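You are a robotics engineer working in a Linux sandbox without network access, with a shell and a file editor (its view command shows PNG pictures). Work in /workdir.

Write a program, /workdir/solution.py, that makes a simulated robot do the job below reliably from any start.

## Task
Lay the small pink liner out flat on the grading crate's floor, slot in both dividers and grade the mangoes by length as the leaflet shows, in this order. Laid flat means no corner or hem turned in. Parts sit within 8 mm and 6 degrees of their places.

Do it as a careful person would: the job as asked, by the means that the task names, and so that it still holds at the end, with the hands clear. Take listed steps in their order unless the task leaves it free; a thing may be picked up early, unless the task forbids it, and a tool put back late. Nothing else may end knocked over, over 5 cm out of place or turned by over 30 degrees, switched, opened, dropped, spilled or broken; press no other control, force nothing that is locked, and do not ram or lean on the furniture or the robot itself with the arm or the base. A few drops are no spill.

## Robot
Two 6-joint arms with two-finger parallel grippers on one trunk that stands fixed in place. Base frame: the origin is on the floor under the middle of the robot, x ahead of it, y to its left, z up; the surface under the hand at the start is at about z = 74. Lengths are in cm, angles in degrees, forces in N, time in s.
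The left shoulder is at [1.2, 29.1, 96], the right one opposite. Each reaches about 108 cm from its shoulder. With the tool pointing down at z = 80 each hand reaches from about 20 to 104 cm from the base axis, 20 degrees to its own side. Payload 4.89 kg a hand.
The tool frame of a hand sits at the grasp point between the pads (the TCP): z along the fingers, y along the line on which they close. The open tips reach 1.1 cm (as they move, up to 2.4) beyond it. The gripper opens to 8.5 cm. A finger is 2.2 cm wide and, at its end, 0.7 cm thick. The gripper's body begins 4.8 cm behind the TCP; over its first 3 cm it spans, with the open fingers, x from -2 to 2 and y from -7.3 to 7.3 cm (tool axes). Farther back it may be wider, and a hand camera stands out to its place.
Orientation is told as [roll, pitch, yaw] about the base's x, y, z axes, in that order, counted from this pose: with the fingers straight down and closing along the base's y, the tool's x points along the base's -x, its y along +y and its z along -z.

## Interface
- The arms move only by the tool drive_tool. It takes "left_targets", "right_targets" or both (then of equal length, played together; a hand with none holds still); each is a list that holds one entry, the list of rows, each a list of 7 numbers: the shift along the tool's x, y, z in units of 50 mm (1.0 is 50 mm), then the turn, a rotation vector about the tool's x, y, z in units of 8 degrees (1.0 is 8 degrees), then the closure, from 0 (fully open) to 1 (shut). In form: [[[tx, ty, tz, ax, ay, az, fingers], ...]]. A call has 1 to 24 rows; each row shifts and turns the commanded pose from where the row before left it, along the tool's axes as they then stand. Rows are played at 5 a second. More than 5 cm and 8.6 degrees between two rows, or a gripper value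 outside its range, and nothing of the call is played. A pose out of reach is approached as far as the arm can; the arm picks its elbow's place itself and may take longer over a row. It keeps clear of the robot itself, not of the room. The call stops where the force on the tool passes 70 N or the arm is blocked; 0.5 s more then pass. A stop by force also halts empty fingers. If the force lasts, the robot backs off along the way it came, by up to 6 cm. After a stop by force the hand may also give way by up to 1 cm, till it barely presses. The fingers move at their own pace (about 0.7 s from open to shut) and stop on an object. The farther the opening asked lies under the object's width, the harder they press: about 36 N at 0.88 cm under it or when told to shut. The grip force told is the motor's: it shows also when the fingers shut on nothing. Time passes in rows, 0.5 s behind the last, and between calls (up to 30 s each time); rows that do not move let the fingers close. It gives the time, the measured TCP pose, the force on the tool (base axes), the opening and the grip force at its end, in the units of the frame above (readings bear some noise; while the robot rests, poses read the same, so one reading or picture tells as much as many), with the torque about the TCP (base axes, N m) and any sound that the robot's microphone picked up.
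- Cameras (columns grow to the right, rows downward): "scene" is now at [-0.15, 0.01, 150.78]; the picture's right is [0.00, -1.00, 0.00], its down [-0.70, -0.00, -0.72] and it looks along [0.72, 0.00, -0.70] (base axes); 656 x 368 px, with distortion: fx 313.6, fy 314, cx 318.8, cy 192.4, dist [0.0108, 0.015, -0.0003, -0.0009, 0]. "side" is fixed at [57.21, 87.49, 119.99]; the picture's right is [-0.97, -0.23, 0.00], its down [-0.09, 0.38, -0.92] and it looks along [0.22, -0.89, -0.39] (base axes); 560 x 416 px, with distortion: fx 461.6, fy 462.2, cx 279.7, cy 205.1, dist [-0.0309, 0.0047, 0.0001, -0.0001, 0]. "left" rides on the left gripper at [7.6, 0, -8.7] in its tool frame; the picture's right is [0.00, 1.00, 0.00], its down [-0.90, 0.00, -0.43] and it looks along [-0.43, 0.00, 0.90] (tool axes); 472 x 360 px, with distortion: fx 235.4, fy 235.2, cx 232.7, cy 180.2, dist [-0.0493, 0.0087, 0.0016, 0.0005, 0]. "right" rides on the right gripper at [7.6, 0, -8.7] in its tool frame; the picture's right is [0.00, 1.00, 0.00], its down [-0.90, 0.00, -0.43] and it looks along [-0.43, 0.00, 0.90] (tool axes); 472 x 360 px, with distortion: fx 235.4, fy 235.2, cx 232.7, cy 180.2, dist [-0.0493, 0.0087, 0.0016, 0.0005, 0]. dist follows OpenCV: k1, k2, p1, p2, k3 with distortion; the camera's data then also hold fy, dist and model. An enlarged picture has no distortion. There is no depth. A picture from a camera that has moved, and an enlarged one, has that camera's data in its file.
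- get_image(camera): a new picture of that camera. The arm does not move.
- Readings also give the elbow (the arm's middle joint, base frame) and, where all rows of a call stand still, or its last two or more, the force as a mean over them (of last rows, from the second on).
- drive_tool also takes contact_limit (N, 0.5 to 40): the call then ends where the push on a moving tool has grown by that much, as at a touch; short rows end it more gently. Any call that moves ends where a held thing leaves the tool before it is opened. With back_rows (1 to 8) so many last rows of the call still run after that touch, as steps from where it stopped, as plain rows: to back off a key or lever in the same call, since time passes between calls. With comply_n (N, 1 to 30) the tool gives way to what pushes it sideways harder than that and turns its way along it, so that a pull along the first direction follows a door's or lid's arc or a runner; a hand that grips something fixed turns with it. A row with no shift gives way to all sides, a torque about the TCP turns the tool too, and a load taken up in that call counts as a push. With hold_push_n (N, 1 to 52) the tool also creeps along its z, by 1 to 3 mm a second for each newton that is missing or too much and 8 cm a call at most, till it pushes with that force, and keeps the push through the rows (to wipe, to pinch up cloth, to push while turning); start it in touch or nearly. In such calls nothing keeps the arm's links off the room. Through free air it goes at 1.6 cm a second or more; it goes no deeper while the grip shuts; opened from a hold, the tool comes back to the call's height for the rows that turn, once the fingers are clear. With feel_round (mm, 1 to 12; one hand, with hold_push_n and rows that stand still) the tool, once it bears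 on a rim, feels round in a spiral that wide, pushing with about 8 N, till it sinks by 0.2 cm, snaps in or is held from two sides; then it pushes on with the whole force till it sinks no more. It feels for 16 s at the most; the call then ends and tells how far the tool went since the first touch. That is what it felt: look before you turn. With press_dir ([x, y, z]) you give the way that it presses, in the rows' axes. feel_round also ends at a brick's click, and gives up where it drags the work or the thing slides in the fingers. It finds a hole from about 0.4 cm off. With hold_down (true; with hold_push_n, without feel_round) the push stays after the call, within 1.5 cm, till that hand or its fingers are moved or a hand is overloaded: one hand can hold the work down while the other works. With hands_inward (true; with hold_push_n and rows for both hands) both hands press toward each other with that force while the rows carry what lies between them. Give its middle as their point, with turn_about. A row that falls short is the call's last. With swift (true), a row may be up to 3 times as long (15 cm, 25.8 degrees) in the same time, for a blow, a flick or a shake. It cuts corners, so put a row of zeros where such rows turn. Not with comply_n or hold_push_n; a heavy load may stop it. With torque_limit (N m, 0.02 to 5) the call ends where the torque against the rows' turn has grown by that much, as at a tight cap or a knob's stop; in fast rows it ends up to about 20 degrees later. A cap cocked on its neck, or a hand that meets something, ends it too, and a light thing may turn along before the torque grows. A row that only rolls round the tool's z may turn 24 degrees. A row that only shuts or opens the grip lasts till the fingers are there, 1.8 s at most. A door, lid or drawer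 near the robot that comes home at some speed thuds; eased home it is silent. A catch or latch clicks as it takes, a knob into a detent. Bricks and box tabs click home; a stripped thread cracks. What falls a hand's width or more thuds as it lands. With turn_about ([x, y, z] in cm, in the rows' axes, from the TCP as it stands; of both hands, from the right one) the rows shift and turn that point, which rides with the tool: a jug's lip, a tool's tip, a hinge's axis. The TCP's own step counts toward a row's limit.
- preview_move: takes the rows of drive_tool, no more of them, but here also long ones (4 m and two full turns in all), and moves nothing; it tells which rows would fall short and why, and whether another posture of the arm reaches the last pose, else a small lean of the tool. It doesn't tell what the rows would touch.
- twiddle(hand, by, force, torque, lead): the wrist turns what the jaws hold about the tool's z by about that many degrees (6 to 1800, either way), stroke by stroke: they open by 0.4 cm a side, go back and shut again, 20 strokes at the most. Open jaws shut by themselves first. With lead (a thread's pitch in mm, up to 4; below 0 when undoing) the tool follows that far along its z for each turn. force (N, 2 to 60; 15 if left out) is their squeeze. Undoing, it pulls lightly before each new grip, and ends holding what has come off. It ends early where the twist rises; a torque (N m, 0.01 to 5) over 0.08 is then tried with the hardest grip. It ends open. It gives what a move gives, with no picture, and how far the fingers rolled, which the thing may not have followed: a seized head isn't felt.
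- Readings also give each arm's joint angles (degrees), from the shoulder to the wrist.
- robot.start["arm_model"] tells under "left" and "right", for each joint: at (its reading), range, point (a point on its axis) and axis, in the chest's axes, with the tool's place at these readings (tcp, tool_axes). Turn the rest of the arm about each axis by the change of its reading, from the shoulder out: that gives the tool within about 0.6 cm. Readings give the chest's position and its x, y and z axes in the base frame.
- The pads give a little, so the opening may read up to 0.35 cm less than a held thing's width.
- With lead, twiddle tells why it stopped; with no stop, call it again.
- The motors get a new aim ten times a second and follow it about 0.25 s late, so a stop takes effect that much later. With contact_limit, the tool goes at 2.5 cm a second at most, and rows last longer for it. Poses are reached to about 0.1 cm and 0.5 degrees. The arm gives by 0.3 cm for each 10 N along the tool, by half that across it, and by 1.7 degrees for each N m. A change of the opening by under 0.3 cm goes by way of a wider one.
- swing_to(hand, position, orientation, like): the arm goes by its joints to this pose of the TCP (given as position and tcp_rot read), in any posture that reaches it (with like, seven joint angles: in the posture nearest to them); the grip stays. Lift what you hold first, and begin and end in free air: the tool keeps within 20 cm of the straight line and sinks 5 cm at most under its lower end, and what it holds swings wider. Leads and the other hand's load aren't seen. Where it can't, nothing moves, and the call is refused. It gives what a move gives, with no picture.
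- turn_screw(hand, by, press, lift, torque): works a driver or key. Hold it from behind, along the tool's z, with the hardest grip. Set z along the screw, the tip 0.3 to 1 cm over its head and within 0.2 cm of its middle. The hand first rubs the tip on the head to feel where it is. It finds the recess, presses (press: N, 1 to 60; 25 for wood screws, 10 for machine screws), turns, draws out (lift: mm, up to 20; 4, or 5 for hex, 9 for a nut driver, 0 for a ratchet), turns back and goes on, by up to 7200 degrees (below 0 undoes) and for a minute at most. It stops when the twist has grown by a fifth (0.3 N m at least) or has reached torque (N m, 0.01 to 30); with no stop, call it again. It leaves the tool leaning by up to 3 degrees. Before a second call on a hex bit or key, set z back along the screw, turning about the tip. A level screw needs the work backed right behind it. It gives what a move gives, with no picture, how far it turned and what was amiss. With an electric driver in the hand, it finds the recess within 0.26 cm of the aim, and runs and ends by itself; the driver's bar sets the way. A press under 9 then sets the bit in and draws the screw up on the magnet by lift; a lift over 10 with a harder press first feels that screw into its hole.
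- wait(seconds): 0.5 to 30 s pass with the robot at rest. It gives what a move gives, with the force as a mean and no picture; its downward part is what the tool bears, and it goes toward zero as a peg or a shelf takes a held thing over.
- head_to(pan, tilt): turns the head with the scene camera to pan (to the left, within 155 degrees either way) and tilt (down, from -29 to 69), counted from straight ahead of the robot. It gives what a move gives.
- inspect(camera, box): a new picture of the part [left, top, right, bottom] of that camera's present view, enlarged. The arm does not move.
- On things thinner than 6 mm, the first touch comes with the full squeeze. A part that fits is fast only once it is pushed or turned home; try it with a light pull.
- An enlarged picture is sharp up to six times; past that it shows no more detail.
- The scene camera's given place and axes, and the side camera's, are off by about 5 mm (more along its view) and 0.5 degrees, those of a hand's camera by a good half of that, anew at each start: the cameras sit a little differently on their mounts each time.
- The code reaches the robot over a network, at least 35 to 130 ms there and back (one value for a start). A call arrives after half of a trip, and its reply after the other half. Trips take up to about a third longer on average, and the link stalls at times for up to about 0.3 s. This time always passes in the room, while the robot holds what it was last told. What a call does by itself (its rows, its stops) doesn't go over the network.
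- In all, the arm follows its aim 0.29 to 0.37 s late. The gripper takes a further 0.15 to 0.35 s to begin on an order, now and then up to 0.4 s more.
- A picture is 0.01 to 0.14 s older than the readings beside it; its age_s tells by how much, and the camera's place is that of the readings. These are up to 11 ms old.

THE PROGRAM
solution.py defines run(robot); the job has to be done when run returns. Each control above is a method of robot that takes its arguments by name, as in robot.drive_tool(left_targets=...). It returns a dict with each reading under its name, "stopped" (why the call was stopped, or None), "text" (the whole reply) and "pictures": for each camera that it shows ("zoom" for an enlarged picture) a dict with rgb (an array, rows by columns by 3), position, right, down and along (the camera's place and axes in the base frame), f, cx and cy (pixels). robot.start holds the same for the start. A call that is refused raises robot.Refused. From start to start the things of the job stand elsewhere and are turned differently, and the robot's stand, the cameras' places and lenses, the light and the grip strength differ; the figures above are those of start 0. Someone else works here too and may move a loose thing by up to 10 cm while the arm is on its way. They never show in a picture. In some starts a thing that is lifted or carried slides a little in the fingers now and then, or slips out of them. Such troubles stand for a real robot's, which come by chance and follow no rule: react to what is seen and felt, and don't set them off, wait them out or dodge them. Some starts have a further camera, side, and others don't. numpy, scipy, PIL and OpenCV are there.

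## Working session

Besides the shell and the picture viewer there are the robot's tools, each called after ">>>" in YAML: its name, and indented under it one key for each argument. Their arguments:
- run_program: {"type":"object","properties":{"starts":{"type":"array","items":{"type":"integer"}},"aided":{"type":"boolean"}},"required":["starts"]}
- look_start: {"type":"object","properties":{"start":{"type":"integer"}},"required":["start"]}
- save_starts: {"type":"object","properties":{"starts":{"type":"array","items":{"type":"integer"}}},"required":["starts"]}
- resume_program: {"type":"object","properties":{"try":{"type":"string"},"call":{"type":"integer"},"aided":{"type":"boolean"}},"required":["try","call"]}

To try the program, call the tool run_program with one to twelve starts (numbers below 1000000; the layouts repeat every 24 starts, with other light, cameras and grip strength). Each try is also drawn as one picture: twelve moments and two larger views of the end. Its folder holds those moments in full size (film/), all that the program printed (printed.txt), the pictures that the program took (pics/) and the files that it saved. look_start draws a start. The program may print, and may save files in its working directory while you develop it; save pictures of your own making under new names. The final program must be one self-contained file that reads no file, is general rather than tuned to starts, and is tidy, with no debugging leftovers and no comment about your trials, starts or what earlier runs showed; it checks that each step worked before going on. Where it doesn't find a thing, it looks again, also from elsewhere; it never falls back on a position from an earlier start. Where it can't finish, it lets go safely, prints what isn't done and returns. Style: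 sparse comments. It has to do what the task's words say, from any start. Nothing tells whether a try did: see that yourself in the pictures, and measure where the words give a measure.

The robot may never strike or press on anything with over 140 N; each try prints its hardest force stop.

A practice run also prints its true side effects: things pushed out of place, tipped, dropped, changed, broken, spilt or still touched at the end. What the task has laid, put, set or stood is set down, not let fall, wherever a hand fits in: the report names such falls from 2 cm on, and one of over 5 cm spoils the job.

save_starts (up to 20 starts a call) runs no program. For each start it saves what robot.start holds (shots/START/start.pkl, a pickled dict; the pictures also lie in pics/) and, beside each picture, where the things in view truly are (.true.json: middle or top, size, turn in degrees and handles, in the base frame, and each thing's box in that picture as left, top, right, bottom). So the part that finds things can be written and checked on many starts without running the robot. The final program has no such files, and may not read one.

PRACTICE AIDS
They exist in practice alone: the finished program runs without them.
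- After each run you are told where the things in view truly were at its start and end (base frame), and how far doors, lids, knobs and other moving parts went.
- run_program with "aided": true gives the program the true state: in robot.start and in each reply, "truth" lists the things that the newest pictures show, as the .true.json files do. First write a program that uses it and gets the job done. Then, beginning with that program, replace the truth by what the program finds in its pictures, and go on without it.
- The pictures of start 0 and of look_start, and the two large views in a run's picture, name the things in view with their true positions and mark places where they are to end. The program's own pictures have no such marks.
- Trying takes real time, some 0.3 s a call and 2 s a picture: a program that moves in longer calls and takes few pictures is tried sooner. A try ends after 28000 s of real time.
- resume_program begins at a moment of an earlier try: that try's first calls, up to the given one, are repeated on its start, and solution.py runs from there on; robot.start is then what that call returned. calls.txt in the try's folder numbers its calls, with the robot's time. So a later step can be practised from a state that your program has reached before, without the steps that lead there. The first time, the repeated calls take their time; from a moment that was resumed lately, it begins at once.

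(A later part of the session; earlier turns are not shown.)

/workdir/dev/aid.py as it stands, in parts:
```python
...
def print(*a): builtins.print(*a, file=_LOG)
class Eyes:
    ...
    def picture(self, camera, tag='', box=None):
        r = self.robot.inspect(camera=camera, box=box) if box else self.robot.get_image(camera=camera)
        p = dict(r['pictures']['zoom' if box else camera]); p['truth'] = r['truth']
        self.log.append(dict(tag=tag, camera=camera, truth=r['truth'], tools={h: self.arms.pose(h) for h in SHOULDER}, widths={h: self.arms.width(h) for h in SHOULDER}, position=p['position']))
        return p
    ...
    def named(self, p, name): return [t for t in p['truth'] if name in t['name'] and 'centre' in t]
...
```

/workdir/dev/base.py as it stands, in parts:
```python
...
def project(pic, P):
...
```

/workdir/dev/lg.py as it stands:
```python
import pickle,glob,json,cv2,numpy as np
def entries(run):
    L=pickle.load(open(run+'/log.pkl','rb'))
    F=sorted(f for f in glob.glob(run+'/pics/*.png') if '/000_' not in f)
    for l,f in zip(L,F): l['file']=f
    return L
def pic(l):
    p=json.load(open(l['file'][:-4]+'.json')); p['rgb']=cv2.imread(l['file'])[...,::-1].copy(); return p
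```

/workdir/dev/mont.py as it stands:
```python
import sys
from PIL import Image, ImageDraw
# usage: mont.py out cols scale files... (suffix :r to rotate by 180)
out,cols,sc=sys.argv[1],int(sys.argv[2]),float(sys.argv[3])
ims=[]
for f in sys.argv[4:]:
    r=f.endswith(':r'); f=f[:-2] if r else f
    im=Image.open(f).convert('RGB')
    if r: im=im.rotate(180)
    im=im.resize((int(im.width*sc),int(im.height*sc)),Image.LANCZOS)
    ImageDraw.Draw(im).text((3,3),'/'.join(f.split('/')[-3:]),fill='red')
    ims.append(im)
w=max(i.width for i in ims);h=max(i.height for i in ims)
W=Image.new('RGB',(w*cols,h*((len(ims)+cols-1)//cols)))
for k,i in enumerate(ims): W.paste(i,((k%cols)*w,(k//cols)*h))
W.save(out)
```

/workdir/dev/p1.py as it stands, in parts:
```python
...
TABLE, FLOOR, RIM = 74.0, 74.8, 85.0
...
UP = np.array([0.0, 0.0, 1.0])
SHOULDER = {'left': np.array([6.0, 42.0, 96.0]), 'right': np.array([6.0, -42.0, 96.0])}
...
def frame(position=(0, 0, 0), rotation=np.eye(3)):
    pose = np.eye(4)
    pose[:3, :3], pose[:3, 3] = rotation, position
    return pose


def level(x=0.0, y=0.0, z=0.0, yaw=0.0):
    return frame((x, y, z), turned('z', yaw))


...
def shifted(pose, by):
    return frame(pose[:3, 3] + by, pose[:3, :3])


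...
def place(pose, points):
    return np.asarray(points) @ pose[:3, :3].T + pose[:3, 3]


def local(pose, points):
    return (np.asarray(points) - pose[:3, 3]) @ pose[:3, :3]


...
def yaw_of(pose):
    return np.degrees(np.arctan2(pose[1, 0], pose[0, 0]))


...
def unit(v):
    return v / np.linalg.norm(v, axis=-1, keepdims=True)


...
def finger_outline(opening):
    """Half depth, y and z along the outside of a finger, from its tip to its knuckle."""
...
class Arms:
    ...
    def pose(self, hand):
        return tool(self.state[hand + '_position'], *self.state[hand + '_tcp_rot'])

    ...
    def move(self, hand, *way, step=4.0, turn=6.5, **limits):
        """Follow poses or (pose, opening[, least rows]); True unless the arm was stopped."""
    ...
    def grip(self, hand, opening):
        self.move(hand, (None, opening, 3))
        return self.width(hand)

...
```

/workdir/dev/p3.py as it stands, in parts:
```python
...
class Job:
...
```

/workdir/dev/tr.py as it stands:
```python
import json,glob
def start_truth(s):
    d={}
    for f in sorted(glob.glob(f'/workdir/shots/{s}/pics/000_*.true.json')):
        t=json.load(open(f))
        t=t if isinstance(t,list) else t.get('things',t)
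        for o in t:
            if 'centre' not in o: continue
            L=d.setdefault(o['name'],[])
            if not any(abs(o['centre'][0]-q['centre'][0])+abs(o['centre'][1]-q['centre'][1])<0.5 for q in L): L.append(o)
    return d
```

View /workdir/dev/m.png

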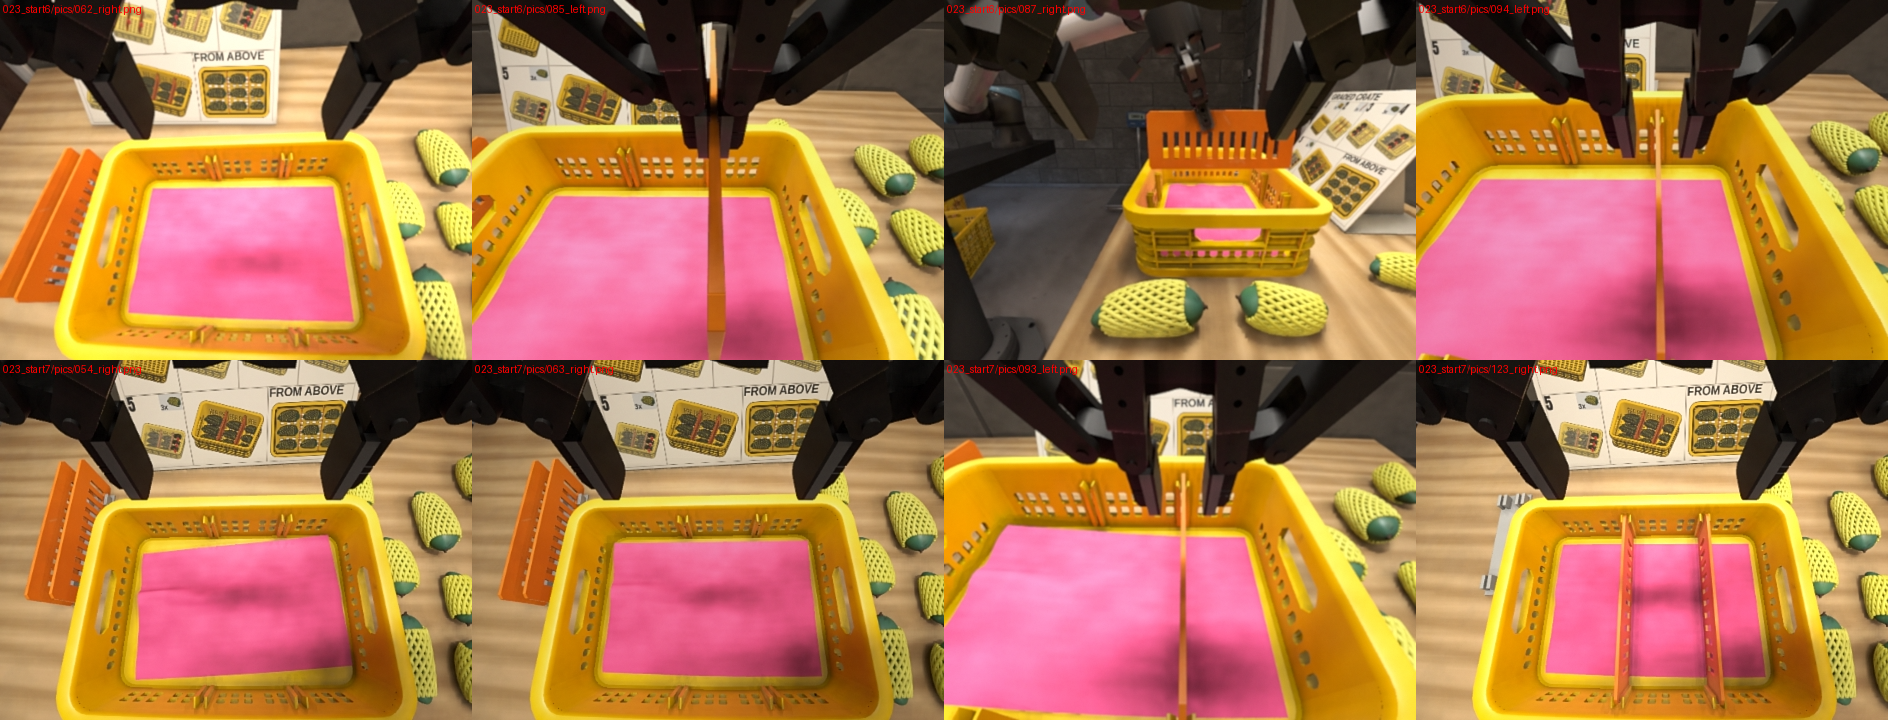

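```bash
cd /workdir; cat > dev/e3.py <<'E'

def run(robot):
    job = Job(robot); arms = job.arms; eyes = job.eyes
    P = builtins.print
    arms.asked['left'] = 0
    def show(tag):
        p = eyes.picture('scene')
        l = eyes.named(p, 'liner')[0]; K = np.array(l['own_corners'])
        d = [t for t in eyes.named(p, 'crate divider') if t['centre'][1] < 0][0]
        P(tag, 'liner', K.mean(0).round(2), l['top_z'], 'div', d['centre'], d['tilt'], d['yaw'], 'tool', arms.pose('left')[:3, 3].round(2), arms.state['left_force'])
        return d
    d = show('start')
    T = shifted(arms.pose('left'), (79.55 - d['centre'][2]) * UP)
    for z in (3, 1.0, 0.7, 0.5, 0.35, 0.2, 0.1, 0, -0.1, -0.2):
        arms.move('left', shifted(T, z * UP), step=0.5)
        show(z)
    arms.grip('left', 2.4); show('open')
    arms.move('left', shifted(arms.pose('left'), 8 * UP), step=2); show('up')
E
cat dev/p1.py dev/aid.py dev/p3.py dev/e3.py > solution.py
```

```text
(no output)
```

>>> resume_program:
  try: "023_start6"
  call: 91
  aided: true

```text
start 6: the program ran to its end; ended at 214 s after 25 calls; force stops 0; side effects: none; picture: runs/027_start6/film.png
truly, at the start (base frame, cm): small pink liner middle [85.0, 35.5, 74.1], its own corners [[68.9, 24.5, 74.0], [101.9, 25.6, 74.0], [101.1, 46.5, 74.0], [68.2, 45.4, 74.0]], 100% lying open; grading crate's floor top [84.0, -8.0, 74.8], turned -90.0 degrees; crate divider middle [86.9, 21.8, 79.1], turned -6.0 degrees; crate divider middle [86.5, 18.2, 79.1], turned -6.0 degrees; long netted mango middle [74.2, -34.4, 76.5], turned 3.0 degrees; long netted mango middle [98.9, -43.9, 76.5], turned -176.0 degrees; long netted mango middle [85.4, -55.4, 76.5], turned 0.0 degrees; medium netted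 mango middle [89.5, -34.3, 76.3], turned 175.0 degrees; medium netted mango middle [74.1, -44.3, 76.3], turned -3.0 degrees; medium netted mango middle [102.0, -54.8, 76.3], turned -10.0 degrees; short netted mango middle [108.6, -28.1, 76.1], turned -21.0 degrees; short netted mango middle [86.4, -42.6, 76.1], turned -174.0 degrees; short netted mango middle [70.9, -54.2, 76.1], turned 170.0 degrees; grading crate middle [84.0, -8.0, 79.5], turned -90.0 degrees
truly, at the end (base frame, cm): small pink liner middle [83.0, -8.0, 74.8], its own corners [[72.7, 8.6, 74.8], [72.4, -24.4, 74.8], [93.4, -24.6, 74.8], [93.6, 8.4, 74.8]], 100% lying open; grading crate's floor top [84.0, -8.0, 74.8], turned -90.0 degrees; crate divider middle [83.9, -15.9, 79.5], turned 0.0 degrees; crate divider middle [83.9, -4.0, 79.5], turned 0.0 degrees; long netted mango middle [74.2, -34.4, 76.5], turned 3.0 degrees; long netted mango middle [98.9, -43.9, 76.5], turned -176.0 degrees; long netted mango middle [85.4, -55.4, 76.5], turned 0.0 degrees; medium netted mango middle [89.5, -34.3, 76.3], turned 175.0 degrees; medium netted mango middle [74.1, -44.3, 76.3], turned -3.0 degrees; medium netted mango middle [102.0, -54.8, 76.3], turned -10.0 degrees; short netted mango middle [108.6, -28.1, 76.1], turned -21.0 degrees; short netted mango middle [86.4, -42.6, 76.1], turned -174.0 degrees; short netted mango middle [70.9, -54.2, 76.1], turned 170.0 degrees; grading crate middle [84.0, -8.0, 79.5], turned -90.0 degrees; divider holder middle [86.7, 20.0, 75.1], turned -6.0 degrees; grading leaflet middle [119.5, 5.0, 87.3], turned -93.0 degrees
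start liner [83.02 -8.   74.8 ] 75.2 div [83.9, -15.9, 79.5] 0 0.0 tool [83.94 -4.15 96.12] [-0.3, 0.5, -0.4]
3 liner [83.02 -8.   74.8 ] 75.2 div [83.9, -15.9, 79.5] 0 0.0 tool [83.92 -4.3  99.13] [0.0, -0.2, -0.8]
1.0 liner [83.02 -8.   74.8 ] 75.2 div [83.9, -15.9, 79.5] 0 0.0 tool [83.94 -4.08 97.25] [0.6, -0.3, -0.2]
0.7 liner [83.02 -8.   74.8 ] 75.2 div [83.9, -15.9, 79.5] 0 0.0 tool [83.95 -4.07 96.82] [0.3, -0.6, -1.1]
0.5 liner [83.02 -8.   74.8 ] 75.2 div [83.9, -15.9, 79.5] 0 0.0 tool [83.94 -4.18 96.71] [-0.7, 0.1, -0.9]
0.35 liner [83.02 -8.   74.8 ] 75.2 div [83.9, -15.9, 79.5] 0 0.0 tool [83.95 -4.18 96.48] [-0.3, 0.5, -1.0]
0.2 liner [83.02 -8.   74.8 ] 75.2 div [83.9, -15.9, 79.5] 0 0.0 tool [83.95 -4.17 96.33] [0.1, -0.4, -1.0]
0.1 liner [83.02 -8.   74.8 ] 75.2 div [83.9, -15.9, 79.5] 0 0.0 tool [83.95 -4.17 96.34] [-0.1, -0.9, -0.8]
0 liner [83.02 -8.   74.8 ] 75.2 div [83.9, -15.9, 79.5] 0 0.0 tool [83.95 -4.18 96.14] [-0.5, -0.5, -0.4]
-0.1 liner [83.02 -8.   74.8 ] 75.2 div [83.9, -15.9, 79.5] 0 0.0 tool [83.96 -4.07 96.03] [0.4, -0.1, 0.5]
-0.2 liner [83.02 -8.   74.8 ] 75.2 div [83.9, -15.9, 79.5] 0 0.0 tool [83.86 -4.18 95.98] [-0.8, -0.2, -1.1]
open liner [83.02 -8.   74.8 ] 75.2 div [83.9, -15.9, 79.5] 0 0.0 tool [83.86 -4.17 95.99] [-0.2, 0.3, 0.7]
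up liner [83.02 -8.   74.8 ] 75.2 div [83.9, -15.9, 79.5] 0 0.0 tool [ 83.84  -4.12 103.87] [-1.1, -0.1, 0.0]
```

```bash
cd /workdir; grep -n 'get_image\|inspect' runs/023_start6/calls.txt | sed -n 12,24p; tail -22 solution.py | head -5
```

```text
42:42 99.4 s get_image
48:48 110.5 s get_image
52:52 118.6 s get_image
56:56 126.7 s get_image
60:60 134.8 s get_image
66:66 146.7 s get_image
68:68 151.2 s get_image
69:69 151.4 s get_image
74:74 162.6 s get_image
77:77 171.9 s get_image
81:81 180.2 s get_image
87:87 190.9 s get_image
90:90 196.7 s get_image
    finally:
        job.eyes.dump()
    for hand in SHOULDER:
        job.arms.rest(hand)
```

```bash
cd /workdir; cat dev/p1.py dev/aid.py dev/p3.py dev/e3.py > solution.py; tail -5 solution.py
```

```text
    for z in (3, 1.0, 0.7, 0.5, 0.35, 0.2, 0.1, 0, -0.1, -0.2):
        arms.move('left', shifted(T, z * UP), step=0.5)
        show(z)
    arms.grip('left', 2.4); show('open')
    arms.move('left', shifted(arms.pose('left'), 8 * UP), step=2); show('up')
```

>>> resume_program:
  try: "023_start6"
  call: 69
  aided: true

```text
start 6: the program ran to its end; ended at 172 s after 25 calls; force stops 0; side effects: none; picture: runs/028_start6/film.png
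truly, at the start (base frame, cm): small pink liner middle [85.0, 35.5, 74.1], its own corners [[68.9, 24.5, 74.0], [101.9, 25.6, 74.0], [101.1, 46.5, 74.0], [68.2, 45.4, 74.0]], 100% lying open; grading crate's floor top [84.0, -8.0, 74.8], turned -90.0 degrees; crate divider middle [86.9, 21.8, 79.1], turned -6.0 degrees; crate divider middle [86.5, 18.2, 79.1], turned -6.0 degrees; long netted mango middle [74.2, -34.4, 76.5], turned 3.0 degrees; long netted mango middle [98.9, -43.9, 76.5], turned -176.0 degrees; long netted mango middle [85.4, -55.4, 76.5], turned 0.0 degrees; medium netted mango middle [89.5, -34.3, 76.3], turned 175.0 degrees; medium netted mango middle [74.1, -44.3, 76.3], turned -3.0 degrees; medium netted mango middle [102.0, -54.8, 76.3], turned -10.0 degrees; short netted mango middle [108.6, -28.1, 76.1], turned -21.0 degrees; short netted mango middle [86.4, -42.6, 76.1], turned -174.0 degrees; short netted mango middle [70.9, -54.2, 76.1], turned 170.0 degrees; grading crate middle [84.0, -8.0, 79.5], turned -90.0 degrees
truly, at the end (base frame, cm): small pink liner middle [82.8, -8.0, 74.9], its own corners [[72.6, 8.6, 74.8], [72.2, -24.3, 75.0], [93.1, -24.5, 74.8], [93.3, 8.5, 74.8]], 100% lying open; grading crate's floor top [84.0, -8.0, 74.8], turned -90.0 degrees; crate divider middle [84.0, -15.9, 79.5], turned 0.0 degrees; crate divider middle [86.5, 18.2, 79.1], turned -6.0 degrees; long netted mango middle [74.2, -34.4, 76.5], turned 3.0 degrees; long netted mango middle [98.9, -43.9, 76.5], turned -176.0 degrees; long netted mango middle [85.4, -55.4, 76.5], turned 0.0 degrees; medium netted mango middle [89.5, -34.3, 76.3], turned 175.0 degrees; medium netted mango middle [74.1, -44.3, 76.3], turned -3.0 degrees; medium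 netted mango middle [102.0, -54.8, 76.3], turned -10.0 degrees; short netted mango middle [108.6, -28.1, 76.1], turned -21.0 degrees; short netted mango middle [86.4, -42.6, 76.1], turned -174.0 degrees; short netted mango middle [70.9, -54.2, 76.1], turned 170.0 degrees; grading crate middle [84.0, -8.0, 79.5], turned -90.0 degrees; divider holder middle [86.7, 20.0, 75.1], turned -6.0 degrees; grading leaflet middle [119.5, 5.0, 87.3], turned -93.0 degrees
start liner [83.92 -8.   74.8 ] 75.3 div [83.9, -15.9, 91.8] 1 0.0 tool [ 80.94 -15.94  95.96] [-0.3, 0.5, -0.3]
3 liner [83.92 -8.   74.8 ] 75.3 div [83.9, -15.9, 82.5] 1 0.0 tool [ 80.9  -15.9   86.64] [0.0, -0.2, -0.8]
1.0 liner [83.92 -8.   74.8 ] 75.3 div [83.8, -15.9, 80.5] 1 0.0 tool [ 80.78 -15.91  84.7 ] [0.6, -0.3, -0.1]
0.7 liner [83.92 -8.   74.8 ] 75.3 div [84.0, -15.9, 80.2] 1 0.0 tool [ 81.05 -15.9   84.38] [0.4, -0.6, -1.3]
0.5 liner [83.92 -8.   74.8 ] 75.3 div [83.9, -16.0, 80.1] 1 0.0 tool [ 80.93 -16.    84.29] [-0.7, 0.4, -0.8]
0.35 liner [83.92 -8.   74.8 ] 75.3 div [83.9, -16.0, 79.9] 1 0.0 tool [ 80.93 -15.99  84.03] [-0.3, 0.6, -1.1]
0.2 liner [83.92 -8.   74.8 ] 75.3 div [83.9, -16.0, 79.7] 1 0.0 tool [ 80.94 -15.98  83.87] [0.2, 0.7, -0.8]
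0.1 liner [83.92 -8.   74.8 ] 75.3 div [84.0, -15.9, 79.6] 1 0.0 tool [ 81.02 -15.88  83.74] [0.9, 0.9, -0.5]
0 liner [83.88 -8.   74.8 ] 75.3 div [83.9, -15.9, 79.6] 0 0.0 tool [ 80.92 -15.93  83.79] [-0.9, 2.1, -0.1]
-0.1 liner [83.75 -8.   74.8 ] 75.2 div [83.9, -15.9, 79.5] 0 0.0 tool [ 80.93 -15.97  83.71] [0.4, -0.4, 2.0]
-0.2 liner [82.75 -7.93 74.85] 75.8 div [83.9, -15.9, 79.5] 0 0.0 tool [ 80.92 -15.93  83.71] [0.3, -0.5, 4.5]
open liner [82.8  -7.93 74.85] 75.5 div [84.0, -15.9, 79.5] 0 0.0 tool [ 80.93 -15.91  83.67] [0.3, -0.6, -0.5]
up liner [82.8  -7.93 74.85] 75.5 div [84.0, -15.9, 79.5] 0 0.0 tool [ 80.84 -15.93  91.39] [0.1, 1.1, -1.3]
```

```bash
cd /workdir; sed -i 's/for z in (3, 1.0, 0.7, 0.5, 0.35, 0.2, 0.1, 0, -0.1, -0.2):/for z in (3, 0.25):/' dev/e3.py; cat >> dev/e3.py <<'E'
    robot.wait(seconds=20); show('later')
E
cat dev/p1.py dev/aid.py dev/p3.py dev/e3.py > solution.py
```

```text
(no output)
```

>>> resume_program:
  try: "023_start6"
  call: 69
  aided: true

```text
start 6: the program ran to its end; ended at 183 s after 11 calls; force stops 0; side effects: none; picture: runs/029_start6/film.png
truly, at the start (base frame, cm): small pink liner middle [85.0, 35.5, 74.1], its own corners [[68.9, 24.5, 74.0], [101.9, 25.6, 74.0], [101.1, 46.5, 74.0], [68.2, 45.4, 74.0]], 100% lying open; grading crate's floor top [84.0, -8.0, 74.8], turned -90.0 degrees; crate divider middle [86.9, 21.8, 79.1], turned -6.0 degrees; crate divider middle [86.5, 18.2, 79.1], turned -6.0 degrees; long netted mango middle [74.2, -34.4, 76.5], turned 3.0 degrees; long netted mango middle [98.9, -43.9, 76.5], turned -176.0 degrees; long netted mango middle [85.4, -55.4, 76.5], turned 0.0 degrees; medium netted mango middle [89.5, -34.3, 76.3], turned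 175.0 degrees; medium netted mango middle [74.1, -44.3, 76.3], turned -3.0 degrees; medium netted mango middle [102.0, -54.8, 76.3], turned -10.0 degrees; short netted mango middle [108.6, -28.1, 76.1], turned -21.0 degrees; short netted mango middle [86.4, -42.6, 76.1], turned -174.0 degrees; short netted mango middle [70.9, -54.2, 76.1], turned 170.0 degrees; grading crate middle [84.0, -8.0, 79.5], turned -90.0 degrees
truly, at the end (base frame, cm): small pink liner middle [83.9, -8.0, 74.9], its own corners [[73.7, 8.6, 74.8], [73.3, -24.4, 74.8], [94.3, -24.6, 74.8], [94.6, 8.4, 74.8]], 100% lying open; grading crate's floor top [84.0, -8.0, 74.8], turned -90.0 degrees; crate divider middle [83.9, -15.9, 79.5], turned 0.0 degrees; crate divider middle [86.5, 18.2, 79.1], turned -6.0 degrees; long netted mango middle [74.2, -34.4, 76.5], turned 3.0 degrees; long netted mango middle [98.9, -43.9, 76.5], turned -176.0 degrees; long netted mango middle [85.4, -55.4, 76.5], turned 0.0 degrees; medium netted mango middle [89.5, -34.3, 76.3], turned 175.0 degrees; medium netted mango middle [74.1, -44.3, 76.3], turned -3.0 degrees; medium netted mango middle [102.0, -54.8, 76.3], turned -10.0 degrees; short netted mango middle [108.6, -28.1, 76.1], turned -21.0 degrees; short netted mango middle [86.4, -42.6, 76.1], turned -174.0 degrees; short netted mango middle [70.9, -54.2, 76.1], turned 170.0 degrees; grading crate middle [84.0, -8.0, 79.5], turned -90.0 degrees; divider holder middle [86.7, 20.0, 75.1], turned -6.0 degrees; grading leaflet middle [119.5, 5.0, 87.3], turned -93.0 degrees
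start liner [83.92 -8.   74.8 ] 75.3 div [83.9, -15.9, 91.8] 1 0.0 tool [ 80.94 -15.94  95.96] [-0.3, 0.5, -0.3]
3 liner [83.92 -8.   74.8 ] 75.3 div [83.9, -15.9, 82.5] 1 0.0 tool [ 80.9  -15.9   86.64] [0.0, -0.2, -0.8]
0.25 liner [83.92 -8.   74.8 ] 75.3 div [83.9, -15.9, 79.9] 1 0.0 tool [ 80.88 -15.9   84.03] [0.6, -0.3, -0.2]
open liner [83.98 -8.   74.8 ] 75.2 div [83.9, -15.9, 79.5] 0 0.0 tool [ 80.87 -15.91  84.04] [0.3, 0.1, 0.6]
up liner [83.98 -8.   74.8 ] 75.2 div [83.9, -15.9, 79.5] 0 0.0 tool [ 80.89 -15.89  92.01] [0.1, -0.2, -0.2]
later liner [83.98 -8.   74.8 ] 75.2 div [83.9, -15.9, 79.5] 0 0.0 tool [ 80.89 -15.89  92.01] [0.1, -0.2, -0.2]
```

```bash
cd /workdir; cat > dev/ds.py <<'E'
import sys, json, glob, pickle, numpy as np, cv2
sys.path.insert(0, '/workdir/dev')
from tr import start_truth
from lg import entries
def load(f):
    f = f[:-4] if f.endswith('.png') else f
    p = json.load(open(f + '.json')); p['rgb'] = cv2.imread(f + '.png')[..., ::-1].copy(); return p
def save(f, a): cv2.imwrite(f, np.clip(a, 0, 255).astype(np.uint8)[..., ::-1] if a.ndim == 3 else np.clip(a, 0, 255).astype(np.uint8))
def grid(ims, cols):
    h = max(i.shape[0] for i in ims); w = max(i.shape[1] for i in ims)
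    W = np.zeros((h * ((len(ims) + cols - 1) // cols), w * cols, 3), np.uint8)
    for k, i in enumerate(ims):
        i = np.clip(i, 0, 255).astype(np.uint8)
        if i.ndim == 2: i = np.dstack([i] * 3)
        W[k // cols * h:k // cols * h + i.shape[0], k % cols * w:k % cols * w + i.shape[1]] = i
    return W
E
python3 - <<'E'
import sys; sys.path.insert(0,'dev')
from ds import *
from p1 import *
from base import project
def smp(p,P):
    p={k:(np.array(v) if isinstance(v,list) else v) for k,v in p.items()}
    uv=project(p,P); h,w=p['rgb'].shape[:2]
    ok=(uv[:,0]>1)&(uv[:,0]<w-2)&(uv[:,1]>1)&(uv[:,1]<h-2)&((P-p['position'])@p['along']>5)
    c=p['rgb'][uv[ok,1].round().astype(int),uv[ok,0].round().astype(int)].astype(float)
    c=c[c.max(1)>60]
    if len(c)<8: return '      -       '
    m=np.median(c,0); return '%3d %.2f %.2f '%(m[0],m[1]/m[0],m[2]/m[0])
rng=np.random.default_rng(0)
print('            liner           rim             wood            net             divider')
for s in range(24):
    T=start_truth(s)
    L=T['small pink liner'][0]; C=T['grading crate'][0]; C=level(*C['centre'][:2],0,C['yaw'])
    S=[np.array(L['centre'])+rng.uniform(-1,1,(200,3))*(14,9,0),
       place(C,[(x,y,85) for x in np.linspace(-14,14,20) for y in (-13.5,13.5)]+[(x,y,85) for y in np.linspace(-9,9,20) for x in (-19.2,19.2)]),
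       np.array([L['centre'][0]-18.5,-10,74])+rng.uniform(-1,1,(200,3))*(1,50,0),
       np.vstack([np.array(m['centre'])+(0,0,1)+rng.uniform(-1,1,(30,3)) for n in T if 'mango' in n for m in T[n]]),
       np.vstack([place(level(*d['centre'],d['yaw']),[(x,0,z) for x in np.linspace(-10,10,20) for z in (2.5,3.5)]) for d in T['crate divider']])]
    for cam in ('scene','left','right'):
        p=load(f'shots/{s}/pics/000_{cam}')
        print('%2d %-6s'%(s,cam),' | '.join(smp(p,P) for P in S))
E
```

```text
            liner           rim             wood            net             divider
 0 scene  242 0.41 0.64  | 245 0.94 0.45  | 197 0.82 0.61  | 225 0.98 0.48  | 217 0.59 0.26 
 0 left   216 0.37 0.60  | 253 0.93 0.37  | 184 0.82 0.61  | 228 0.96 0.41  | 209 0.53 0.19 
 0 right        -        | 255 0.90 0.26  | 189 0.78 0.55  | 219 0.92 0.40  |       -       
 1 scene  226 0.38 0.62  | 236 0.90 0.32  | 178 0.81 0.62  | 210 0.94 0.47  | 200 0.54 0.23 
 1 left   233 0.37 0.61  | 253 0.83 0.12  | 183 0.81 0.62  | 169 0.76 0.12  | 204 0.53 0.21 
 1 right        -        | 242 0.83 0.09  | 170 0.82 0.61  | 194 0.97 0.44  |       -       Traceback (most recent call last):
  File "<stdin>", line 17, in <module>
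KeyError: 'grading crate'
```

```bash
cd /workdir; python3 - <<'E'
import sys; sys.path.insert(0,'dev')
from ds import *
from p1 import *
from base import project
def smp(p,P):
    p={k:(np.array(v) if isinstance(v,list) else v) for k,v in p.items()}
    uv=project(p,P); h,w=p['rgb'].shape[:2]
    ok=(uv[:,0]>1)&(uv[:,0]<w-2)&(uv[:,1]>1)&(uv[:,1]<h-2)&((P-p['position'])@p['along']>5)
    c=p['rgb'][uv[ok,1].round().astype(int),uv[ok,0].round().astype(int)].astype(float)
    c=c[c.max(1)>60]
    if len(c)<8: return None
    m=np.median(c,0); return (m[0],m[1]/m[0],m[2]/m[0])
rng=np.random.default_rng(0)
A={}
for s in range(24):
    T=start_truth(s)
    fl=[t for t in json.load(open(f'shots/{s}/pics/000_scene.true.json'))['things'] if 'top' in t][0]
    L=T['small pink liner'][0]; C=level(*fl['top'][:2],0,fl['yaw'])
    S=[np.array(L['centre'])+rng.uniform(-1,1,(200,3))*(14,9,0),
       place(C,[(x,y,85) for x in np.linspace(-14,14,20) for y in (-13.5,13.5)]+[(x,y,85) for y in np.linspace(-9,9,20) for x in (-19.2,19.2)]),
       np.array([L['centre'][0]-18.5,-10,74])+rng.uniform(-1,1,(200,3))*(1,50,0),
       np.vstack([np.array(m['centre'])+(0,0,1)+rng.uniform(-1,1,(30,3)) for n in T if 'mango' in n for m in T[n]]),
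       np.vstack([place(level(*d['centre'],d['yaw']),[(x,0,z) for x in np.linspace(-10,10,20) for z in (2.5,3.5)]) for d in T['crate divider']])]
    for cam in ('scene','left','right'):
        p=load(f'shots/{s}/pics/000_{cam}')
        for n,P in zip(('liner','rim','wood','net','div'),S):
            v=smp(p,P)
            if v: A.setdefault((n,cam),[]).append(v)
for k in sorted(A):
    a=np.array(A[k]); print(k,len(a),*[np.percentile(a[:,i],(0,15,50,85,100)).round(2 if i else 0) for i in range(3)])
E
python3 dev/mont.py dev/m.png 5 0.58 shots/{0,2,4,5,6,8,9,12,13,14,16,17,18,20,21,22,23,3,7,11}/pics/000_scene.png
```

```text
('div', 'left') 24 [177. 196. 215. 238. 254.] [0.52 0.53 0.56 0.62 0.72] [0.15 0.2  0.24 0.34 0.44]
('div', 'right') 1 [201. 201. 201. 201. 201.] [0.47 0.47 0.47 0.47 0.47] [0.1 0.1 0.1 0.1 0.1]
('div', 'scene') 24 [146. 195. 216. 250. 253.] [0.5  0.54 0.61 0.66 0.85] [0.16 0.23 0.3  0.44 0.61]
('liner', 'left') 24 [188. 205. 230. 245. 255.] [0.35 0.36 0.38 0.42 0.44] [0.51 0.56 0.6  0.64 0.72]
('liner', 'scene') 24 [197. 225. 248. 255. 255.] [0.37 0.38 0.43 0.52 0.64] [0.55 0.6  0.66 0.72 0.8 ]
('net', 'left') 21 [158. 184. 214. 235. 253.] [0.76 0.79 0.92 0.97 0.99] [0.03 0.17 0.32 0.45 0.49]
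('net', 'right') 24 [167. 188. 216. 232. 255.] [0.91 0.93 0.96 0.99 1.03] [0.37 0.39 0.42 0.48 0.5 ]
('net', 'scene') 24 [142. 210. 238. 255. 255.] [0.91 0.96 0.98 1.   1.08] [0.39 0.45 0.5  0.58 0.63]
('rim', 'left') 24 [226. 229. 253. 255. 255.] [0.8  0.86 0.94 1.   1.  ] [0.09 0.17 0.33 0.5  0.53]
('rim', 'right') 24 [198. 223. 248. 255. 255.] [0.78 0.84 0.91 0.99 1.02] [0.01 0.06 0.28 0.49 0.54]
('rim', 'scene') 24 [178. 236. 252. 255. 255.] [0.78 0.88 0.96 0.99 1.  ] [0.08 0.32 0.47 0.61 0.71]
('wood', 'left') 24 [153. 172. 194. 218. 252.] [0.78 0.79 0.81 0.83 0.86] [0.52 0.56 0.59 0.65 0.67]
('wood', 'right') 24 [137. 158. 190. 209. 227.] [0.77 0.78 0.8  0.83 0.86] [0.5  0.54 0.58 0.63 0.66]
('wood', 'scene') 24 [144. 186. 220. 243. 255.] [0.75 0.8  0.82 0.83 0.96] [0.51 0.55 0.61 0.63 0.69]
```

View /workdir/dev/m.png

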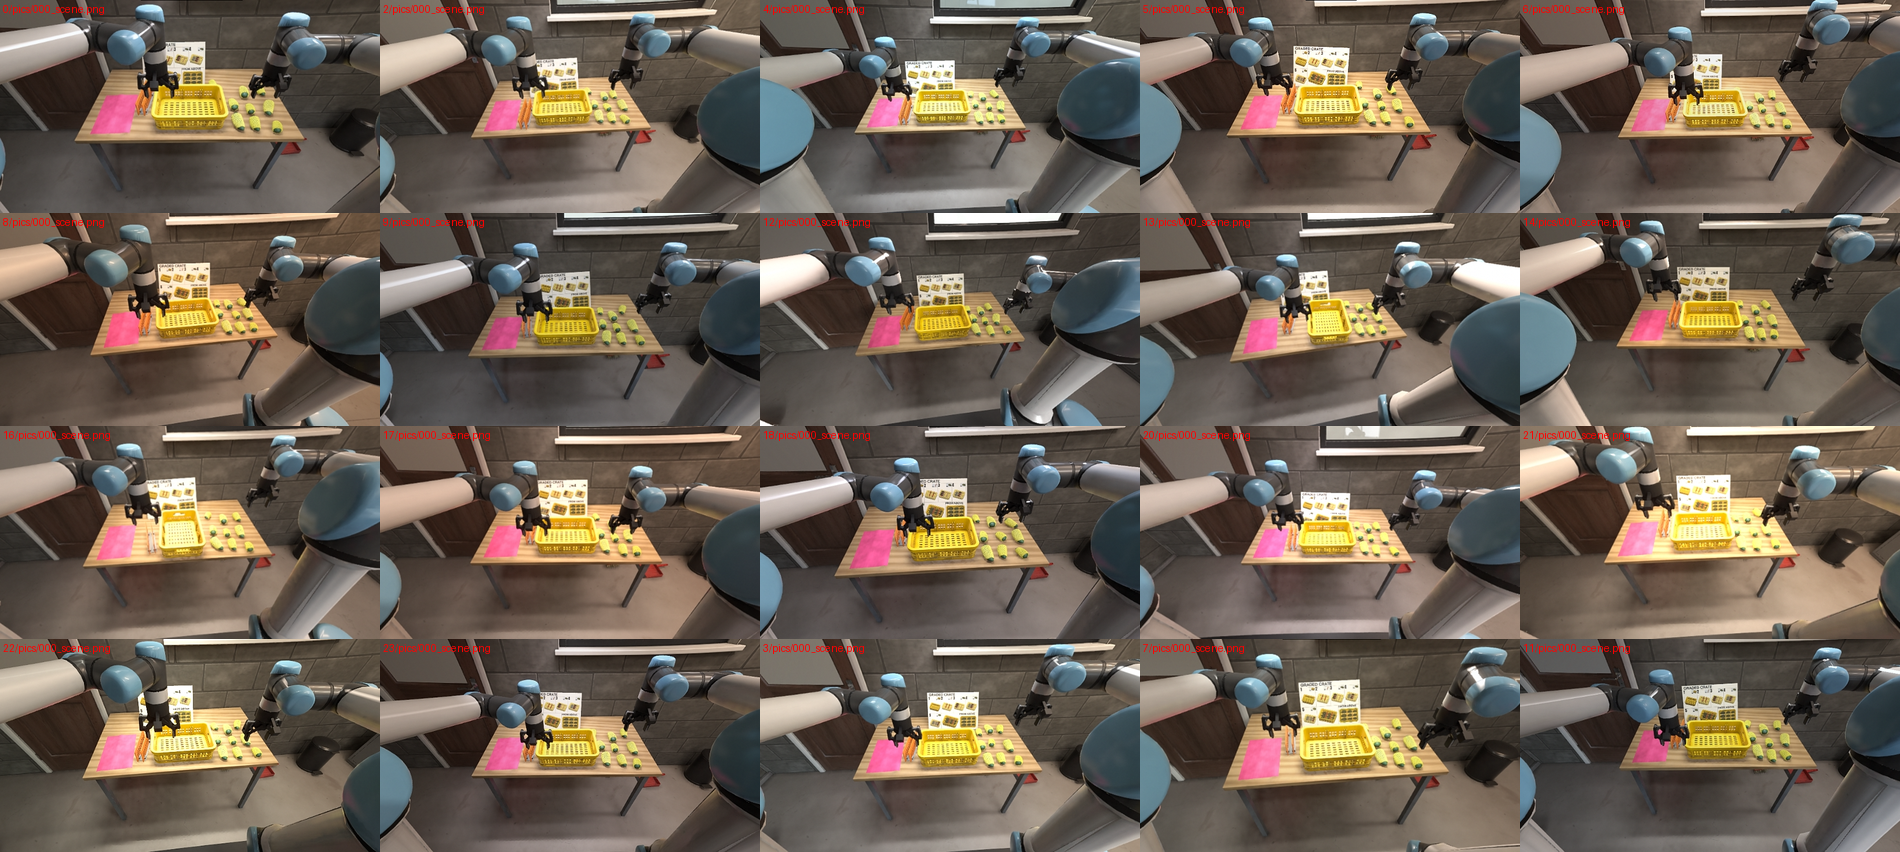

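```bash
cd /workdir; cat > dev/p2a.py <<'E'


# ---------------------------------------------------------------- pictures

def ramp(values, low, high):
    return np.clip((values - low) / (high - low), 0, 1)


def colour_maps(rgb):
    """How much each pixel looks like each kind of thing, from 0 to 1."""
    r, g, b = np.moveaxis(rgb / (rgb.max(-1, keepdims=True) + 6), -1, 0)
    green = 2 * g - r - b
    return {'crate': ramp(g - b, 0.25, 0.52) * ramp(g - r, 0.25, 0.1),
            'liner': ramp(b - g, -0.1, 0.15) * ramp(r - g, 0.15, 0.5),
            'divider': ramp(r - g, 0.22, 0.45) * ramp(g - b, -0.05, 0.15),
            'mango': ramp(green, 0.08, 0.4) * ramp(g - r, -0.2, -0.08),
            'table': ramp(r - b, 0.15, 0.35),
            'hole': b}


class View:
    """An undistorted picture and the pose of its camera."""

    def __init__(self, picture, mount=np.eye(4)):
        self.lens = np.array([[picture['f'], 0, picture['cx']],
                              [0, picture.get('fy', picture['f']), picture['cy']], [0, 0, 1]], float)
        self.given = frame(picture['position'], np.transpose([picture[k] for k in ('right', 'down', 'along')]))
        self.pose = self.given @ mount
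        rgb = cv2.undistort(np.ascontiguousarray(picture['rgb']), self.lens,
                            np.array(picture.get('dist', [0] * 5), float))
        self.maps = colour_maps(cv2.GaussianBlur(rgb.astype(np.float32), (0, 0), 0.6))
        self.maps['seen'] = np.pad(np.ones_like(self.maps['hole'][3:-3, 3:-3]), 3)

    @property
    def eye(self):
        return self.pose[:3, 3]

    def project(self, points):
        ahead = local(self.pose, points) @ self.lens.T
        return (ahead[..., :2] / np.maximum(ahead[..., 2:], 0.5)).astype(np.float32)

    def sample(self, name, points):
        pixels = self.project(points)
        return cv2.remap(self.maps[name], pixels.reshape(len(pixels), -1, 2), None,
                         cv2.INTER_LINEAR).reshape(pixels.shape[:-1])

    def hide(self, points):
        hull = cv2.convexHull(self.project(points).round().astype(np.int32))
        cv2.fillConvexPoly(self.maps['seen'], hull, 0)
        cv2.polylines(self.maps['seen'], [hull], True, 0, 7)

    def hide_hand(self, pose, opening):
        finger = finger_outline(opening)
        linkage = np.vstack([finger[5:], (1.9, opening / 2 + 0.3, finger[4, 2]), (1.9, 0, -6.2)])
        pad = np.vstack([finger[:6], (1.1, opening / 2, finger[4, 2])])
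        for side, part in product((-1, 1), (pad, linkage)):
            self.hide(place(pose, np.vstack([part * (k, side, 1) for k in (-1, 1)])))

    def outline(self, points, count):
        """Spots along the silhouette of a convex thing, and the outward direction at each."""
        ring = points[cv2.convexHull(self.project(points), returnPoints=False)[:, 0]]
        sides = np.roll(ring, -1, 0) - ring
        normals = np.cross(sides, unit(ring - self.eye))
        lengths = np.linalg.norm(normals, axis=1)
        shares = np.sqrt(lengths * lengths.mean())
        marks = np.interp((np.arange(count) + 0.5) / count, np.r_[0, np.cumsum(shares)] / shares.sum(),
                          np.arange(len(ring) + 1))
        index = marks.astype(int)
        return ring[index] + (marks - index)[:, None] * sides[index], unit(normals[index])

    def edges(self, name, spots, outward, reach):
        """Offset of the edge at each spot, how clear the edge is, and whether the spot is in sight."""
        offsets = np.linspace(-1.5, 1.5, 37) * reach
        points = spots[:, None] + offsets[:, None] * outward[:, None]
        profile, seen = self.sample(name, points), self.sample('seen', points) > 0.99
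        width = int(np.clip(0.35 / (offsets[1] - offsets[0]), 2, 6))
        kernel = np.r_[np.ones(width), 0, -np.ones(width)][None] / width
        drop = (cv2.filter2D(profile, -1, kernel) * cv2.erode(seen.astype(np.uint8), np.ones(kernel.shape)))[:, 6:-6]
        best = (drop * (1 - 0.4 * (offsets[6:-6] / reach) ** 2)).argmax(1)
        near = np.abs(np.arange(25) - best[:, None]) <= 2
        strength = drop[np.arange(len(spots)), best]
        weights = near * np.maximum(drop - 0.7 * strength[:, None], 1e-6)
        return weights @ offsets[6:-6] / weights.sum(1), strength, seen[:, 12:-12].all(1)


@dataclass
class Fit:
    pose: np.ndarray
    support: float
    in_sight: float


def fit(view, name, shape, pose, reach=1.5, free=(0, 1, 5), count=120):
    """Move a convex shape, in the free ones of its six degrees of freedom, onto the edges of a colour map."""
    for span in np.geomspace(reach, 0.45, 7):
        spots, outward = view.outline(place(pose, shape), count)
        offsets, strength, seen = view.edges(name, spots, outward, span)
        normals = outward @ pose[:3, :3]
        slopes = np.c_[normals, np.cross(local(pose, spots), normals) / 10][:, free]
        step, trust = np.zeros(6), ramp(strength, 0.15, 0.5)
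        for scale in span * np.array([1.0, 0.5, 0.25, 0.2]):
            weighted = slopes.T * trust / (1 + ((offsets - slopes @ step[free,]) / scale) ** 2) ** 2
            step[free,] = np.linalg.solve(weighted @ slopes + 0.1 * np.eye(len(free)), weighted @ offsets)
        pose = pose @ frame(step[:3], Rotation.from_rotvec(step[3:] / 10).as_matrix())
    agree = trust * np.exp(-((offsets - slopes @ step[free,]) / 0.22) ** 2)
    return Fit(pose, agree[seen].sum() / max(seen.sum(), count / 3), seen.mean())


def rounded_ring(half_x, half_y, radius, z):
    angles = np.radians(np.add.outer((0, 90, 180, 270), np.linspace(0.1, 89.9, 6)).ravel())
    ring = np.c_[np.cos(angles), np.sin(angles)]
    return np.c_[radius * ring + np.sign(ring) * (half_x - radius, half_y - radius), np.full(len(ring), z)]


CRATE_SHAPE = np.vstack([rounded_ring(20.0, 14.3, 4.5, RIM - 0.2), rounded_ring(20.0, 14.3, 4.5, RIM - 1.8),
                         rounded_ring(18.6, 12.9, 3.1, TABLE)])
HOLES = np.array([(3.503 * i, 2.076 * j, FLOOR - 0.28) for i, j in product(range(-4, 5), repeat=2)])
E
cat > dev/vt.py <<'E'
import sys, time; sys.path.insert(0,'/workdir/dev')
from ds import *
import glob, os
src = open('/workdir/dev/p1.py').read() + ''.join(open(f).read() for f in sorted(glob.glob('/workdir/dev/p2[a-z].py')))
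exec(compile(src, 'src', 'exec'))
def mkview(e, mounts=None):
    p = load(e['file']); cam = e['camera']
    v = View(p, mounts[cam] if mounts and cam in mounts else np.eye(4))
    if cam in SHOULDER: v.hide_hand(e['tools'][cam], e['widths'][cam])
    v.rgb = cv2.undistort(p['rgb'], v.lens, np.array(p.get('dist', [0] * 5), float)); v.e = e
    return v
def tcrate(truth):
    t = [t for t in truth if t['name'] == "grading crate's floor"]
    return level(*t[0]['top'][:2], 0, t[0]['yaw']) if t else None
def draw(v, items, sc=2, name=None, rot=True):
    im = v.rgb.copy() if name is None else np.dstack([v.maps[name] * 255] * 3).astype(np.uint8)
    im[v.maps['seen'] < 0.5] = im[v.maps['seen'] < 0.5] // 2 + np.array([0, 0, 100], np.uint8)
    im = cv2.resize(im, None, fx=sc, fy=sc, interpolation=cv2.INTER_CUBIC)
    for pts, col in items:
        h = cv2.convexHull((v.project(pts) * sc + (sc - 1) / 2) * 16).astype(np.int32)
        cv2.polylines(im, [h], True, col, 1, cv2.LINE_AA, 4)
    return im[::-1, ::-1].copy() if rot and v.e['camera'] != 'scene' else im
RUNS = ['/workdir/runs/023_start%d' % s for s in (1, 6, 7, 11, 13, 19, 2, 4, 9, 16)]
E
python3 - <<'E'
import sys; sys.path.insert(0,'dev')
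from vt import *
ims=[]
for r,tag in ((0,'cal'),(1,'crate'),(2,'near'),(3,'divheld'),(7,'cal'),(1,'held')):
    e=[e for e in entries(RUNS[r]) if e['tag']==tag][0]; v=mkview(e); C=tcrate(e['truth'])
    it=[]
    if C is not None:
        t=time.time(); f=fit(v,'crate',CRATE_SHAPE,C@level(1,-1,0,3),2.5); print(tag,time.time()-t,local(C,f.pose[:3,3]).round(2),round(yaw_of(f.pose)-yaw_of(C),2),f.support,f.in_sight)
        it=[(place(f.pose,CRATE_SHAPE),(255,0,0))]
    ims.append(draw(v,it,1.35))
save('dev/m.png',grid(ims,3))
E
```

```text
cal 0.009674310684204102 [-0.14  0.03  0.  ] -1.66 0.5010250184607493 0.44166666666666665
crate 0.009328365325927734 [-0.77  0.37  0.  ] -0.12 0.517566437657079 0.6083333333333333
near 0.008938789367675781 [-0.27 -0.32  0.  ] 0.88 0.4900407186350497 0.20833333333333334
divheld 0.009149789810180664 [0.15 0.52 0.  ] 0.15 0.43868221819186326 0.375
cal 0.009335041046142578 [0.14 0.48 0.  ] -0.65 0.5060754095220977 0.48333333333333334
held 0.009143590927124023 [-0.47  0.59  0.  ] 0.46 0.6611363813011213 0.26666666666666666
```

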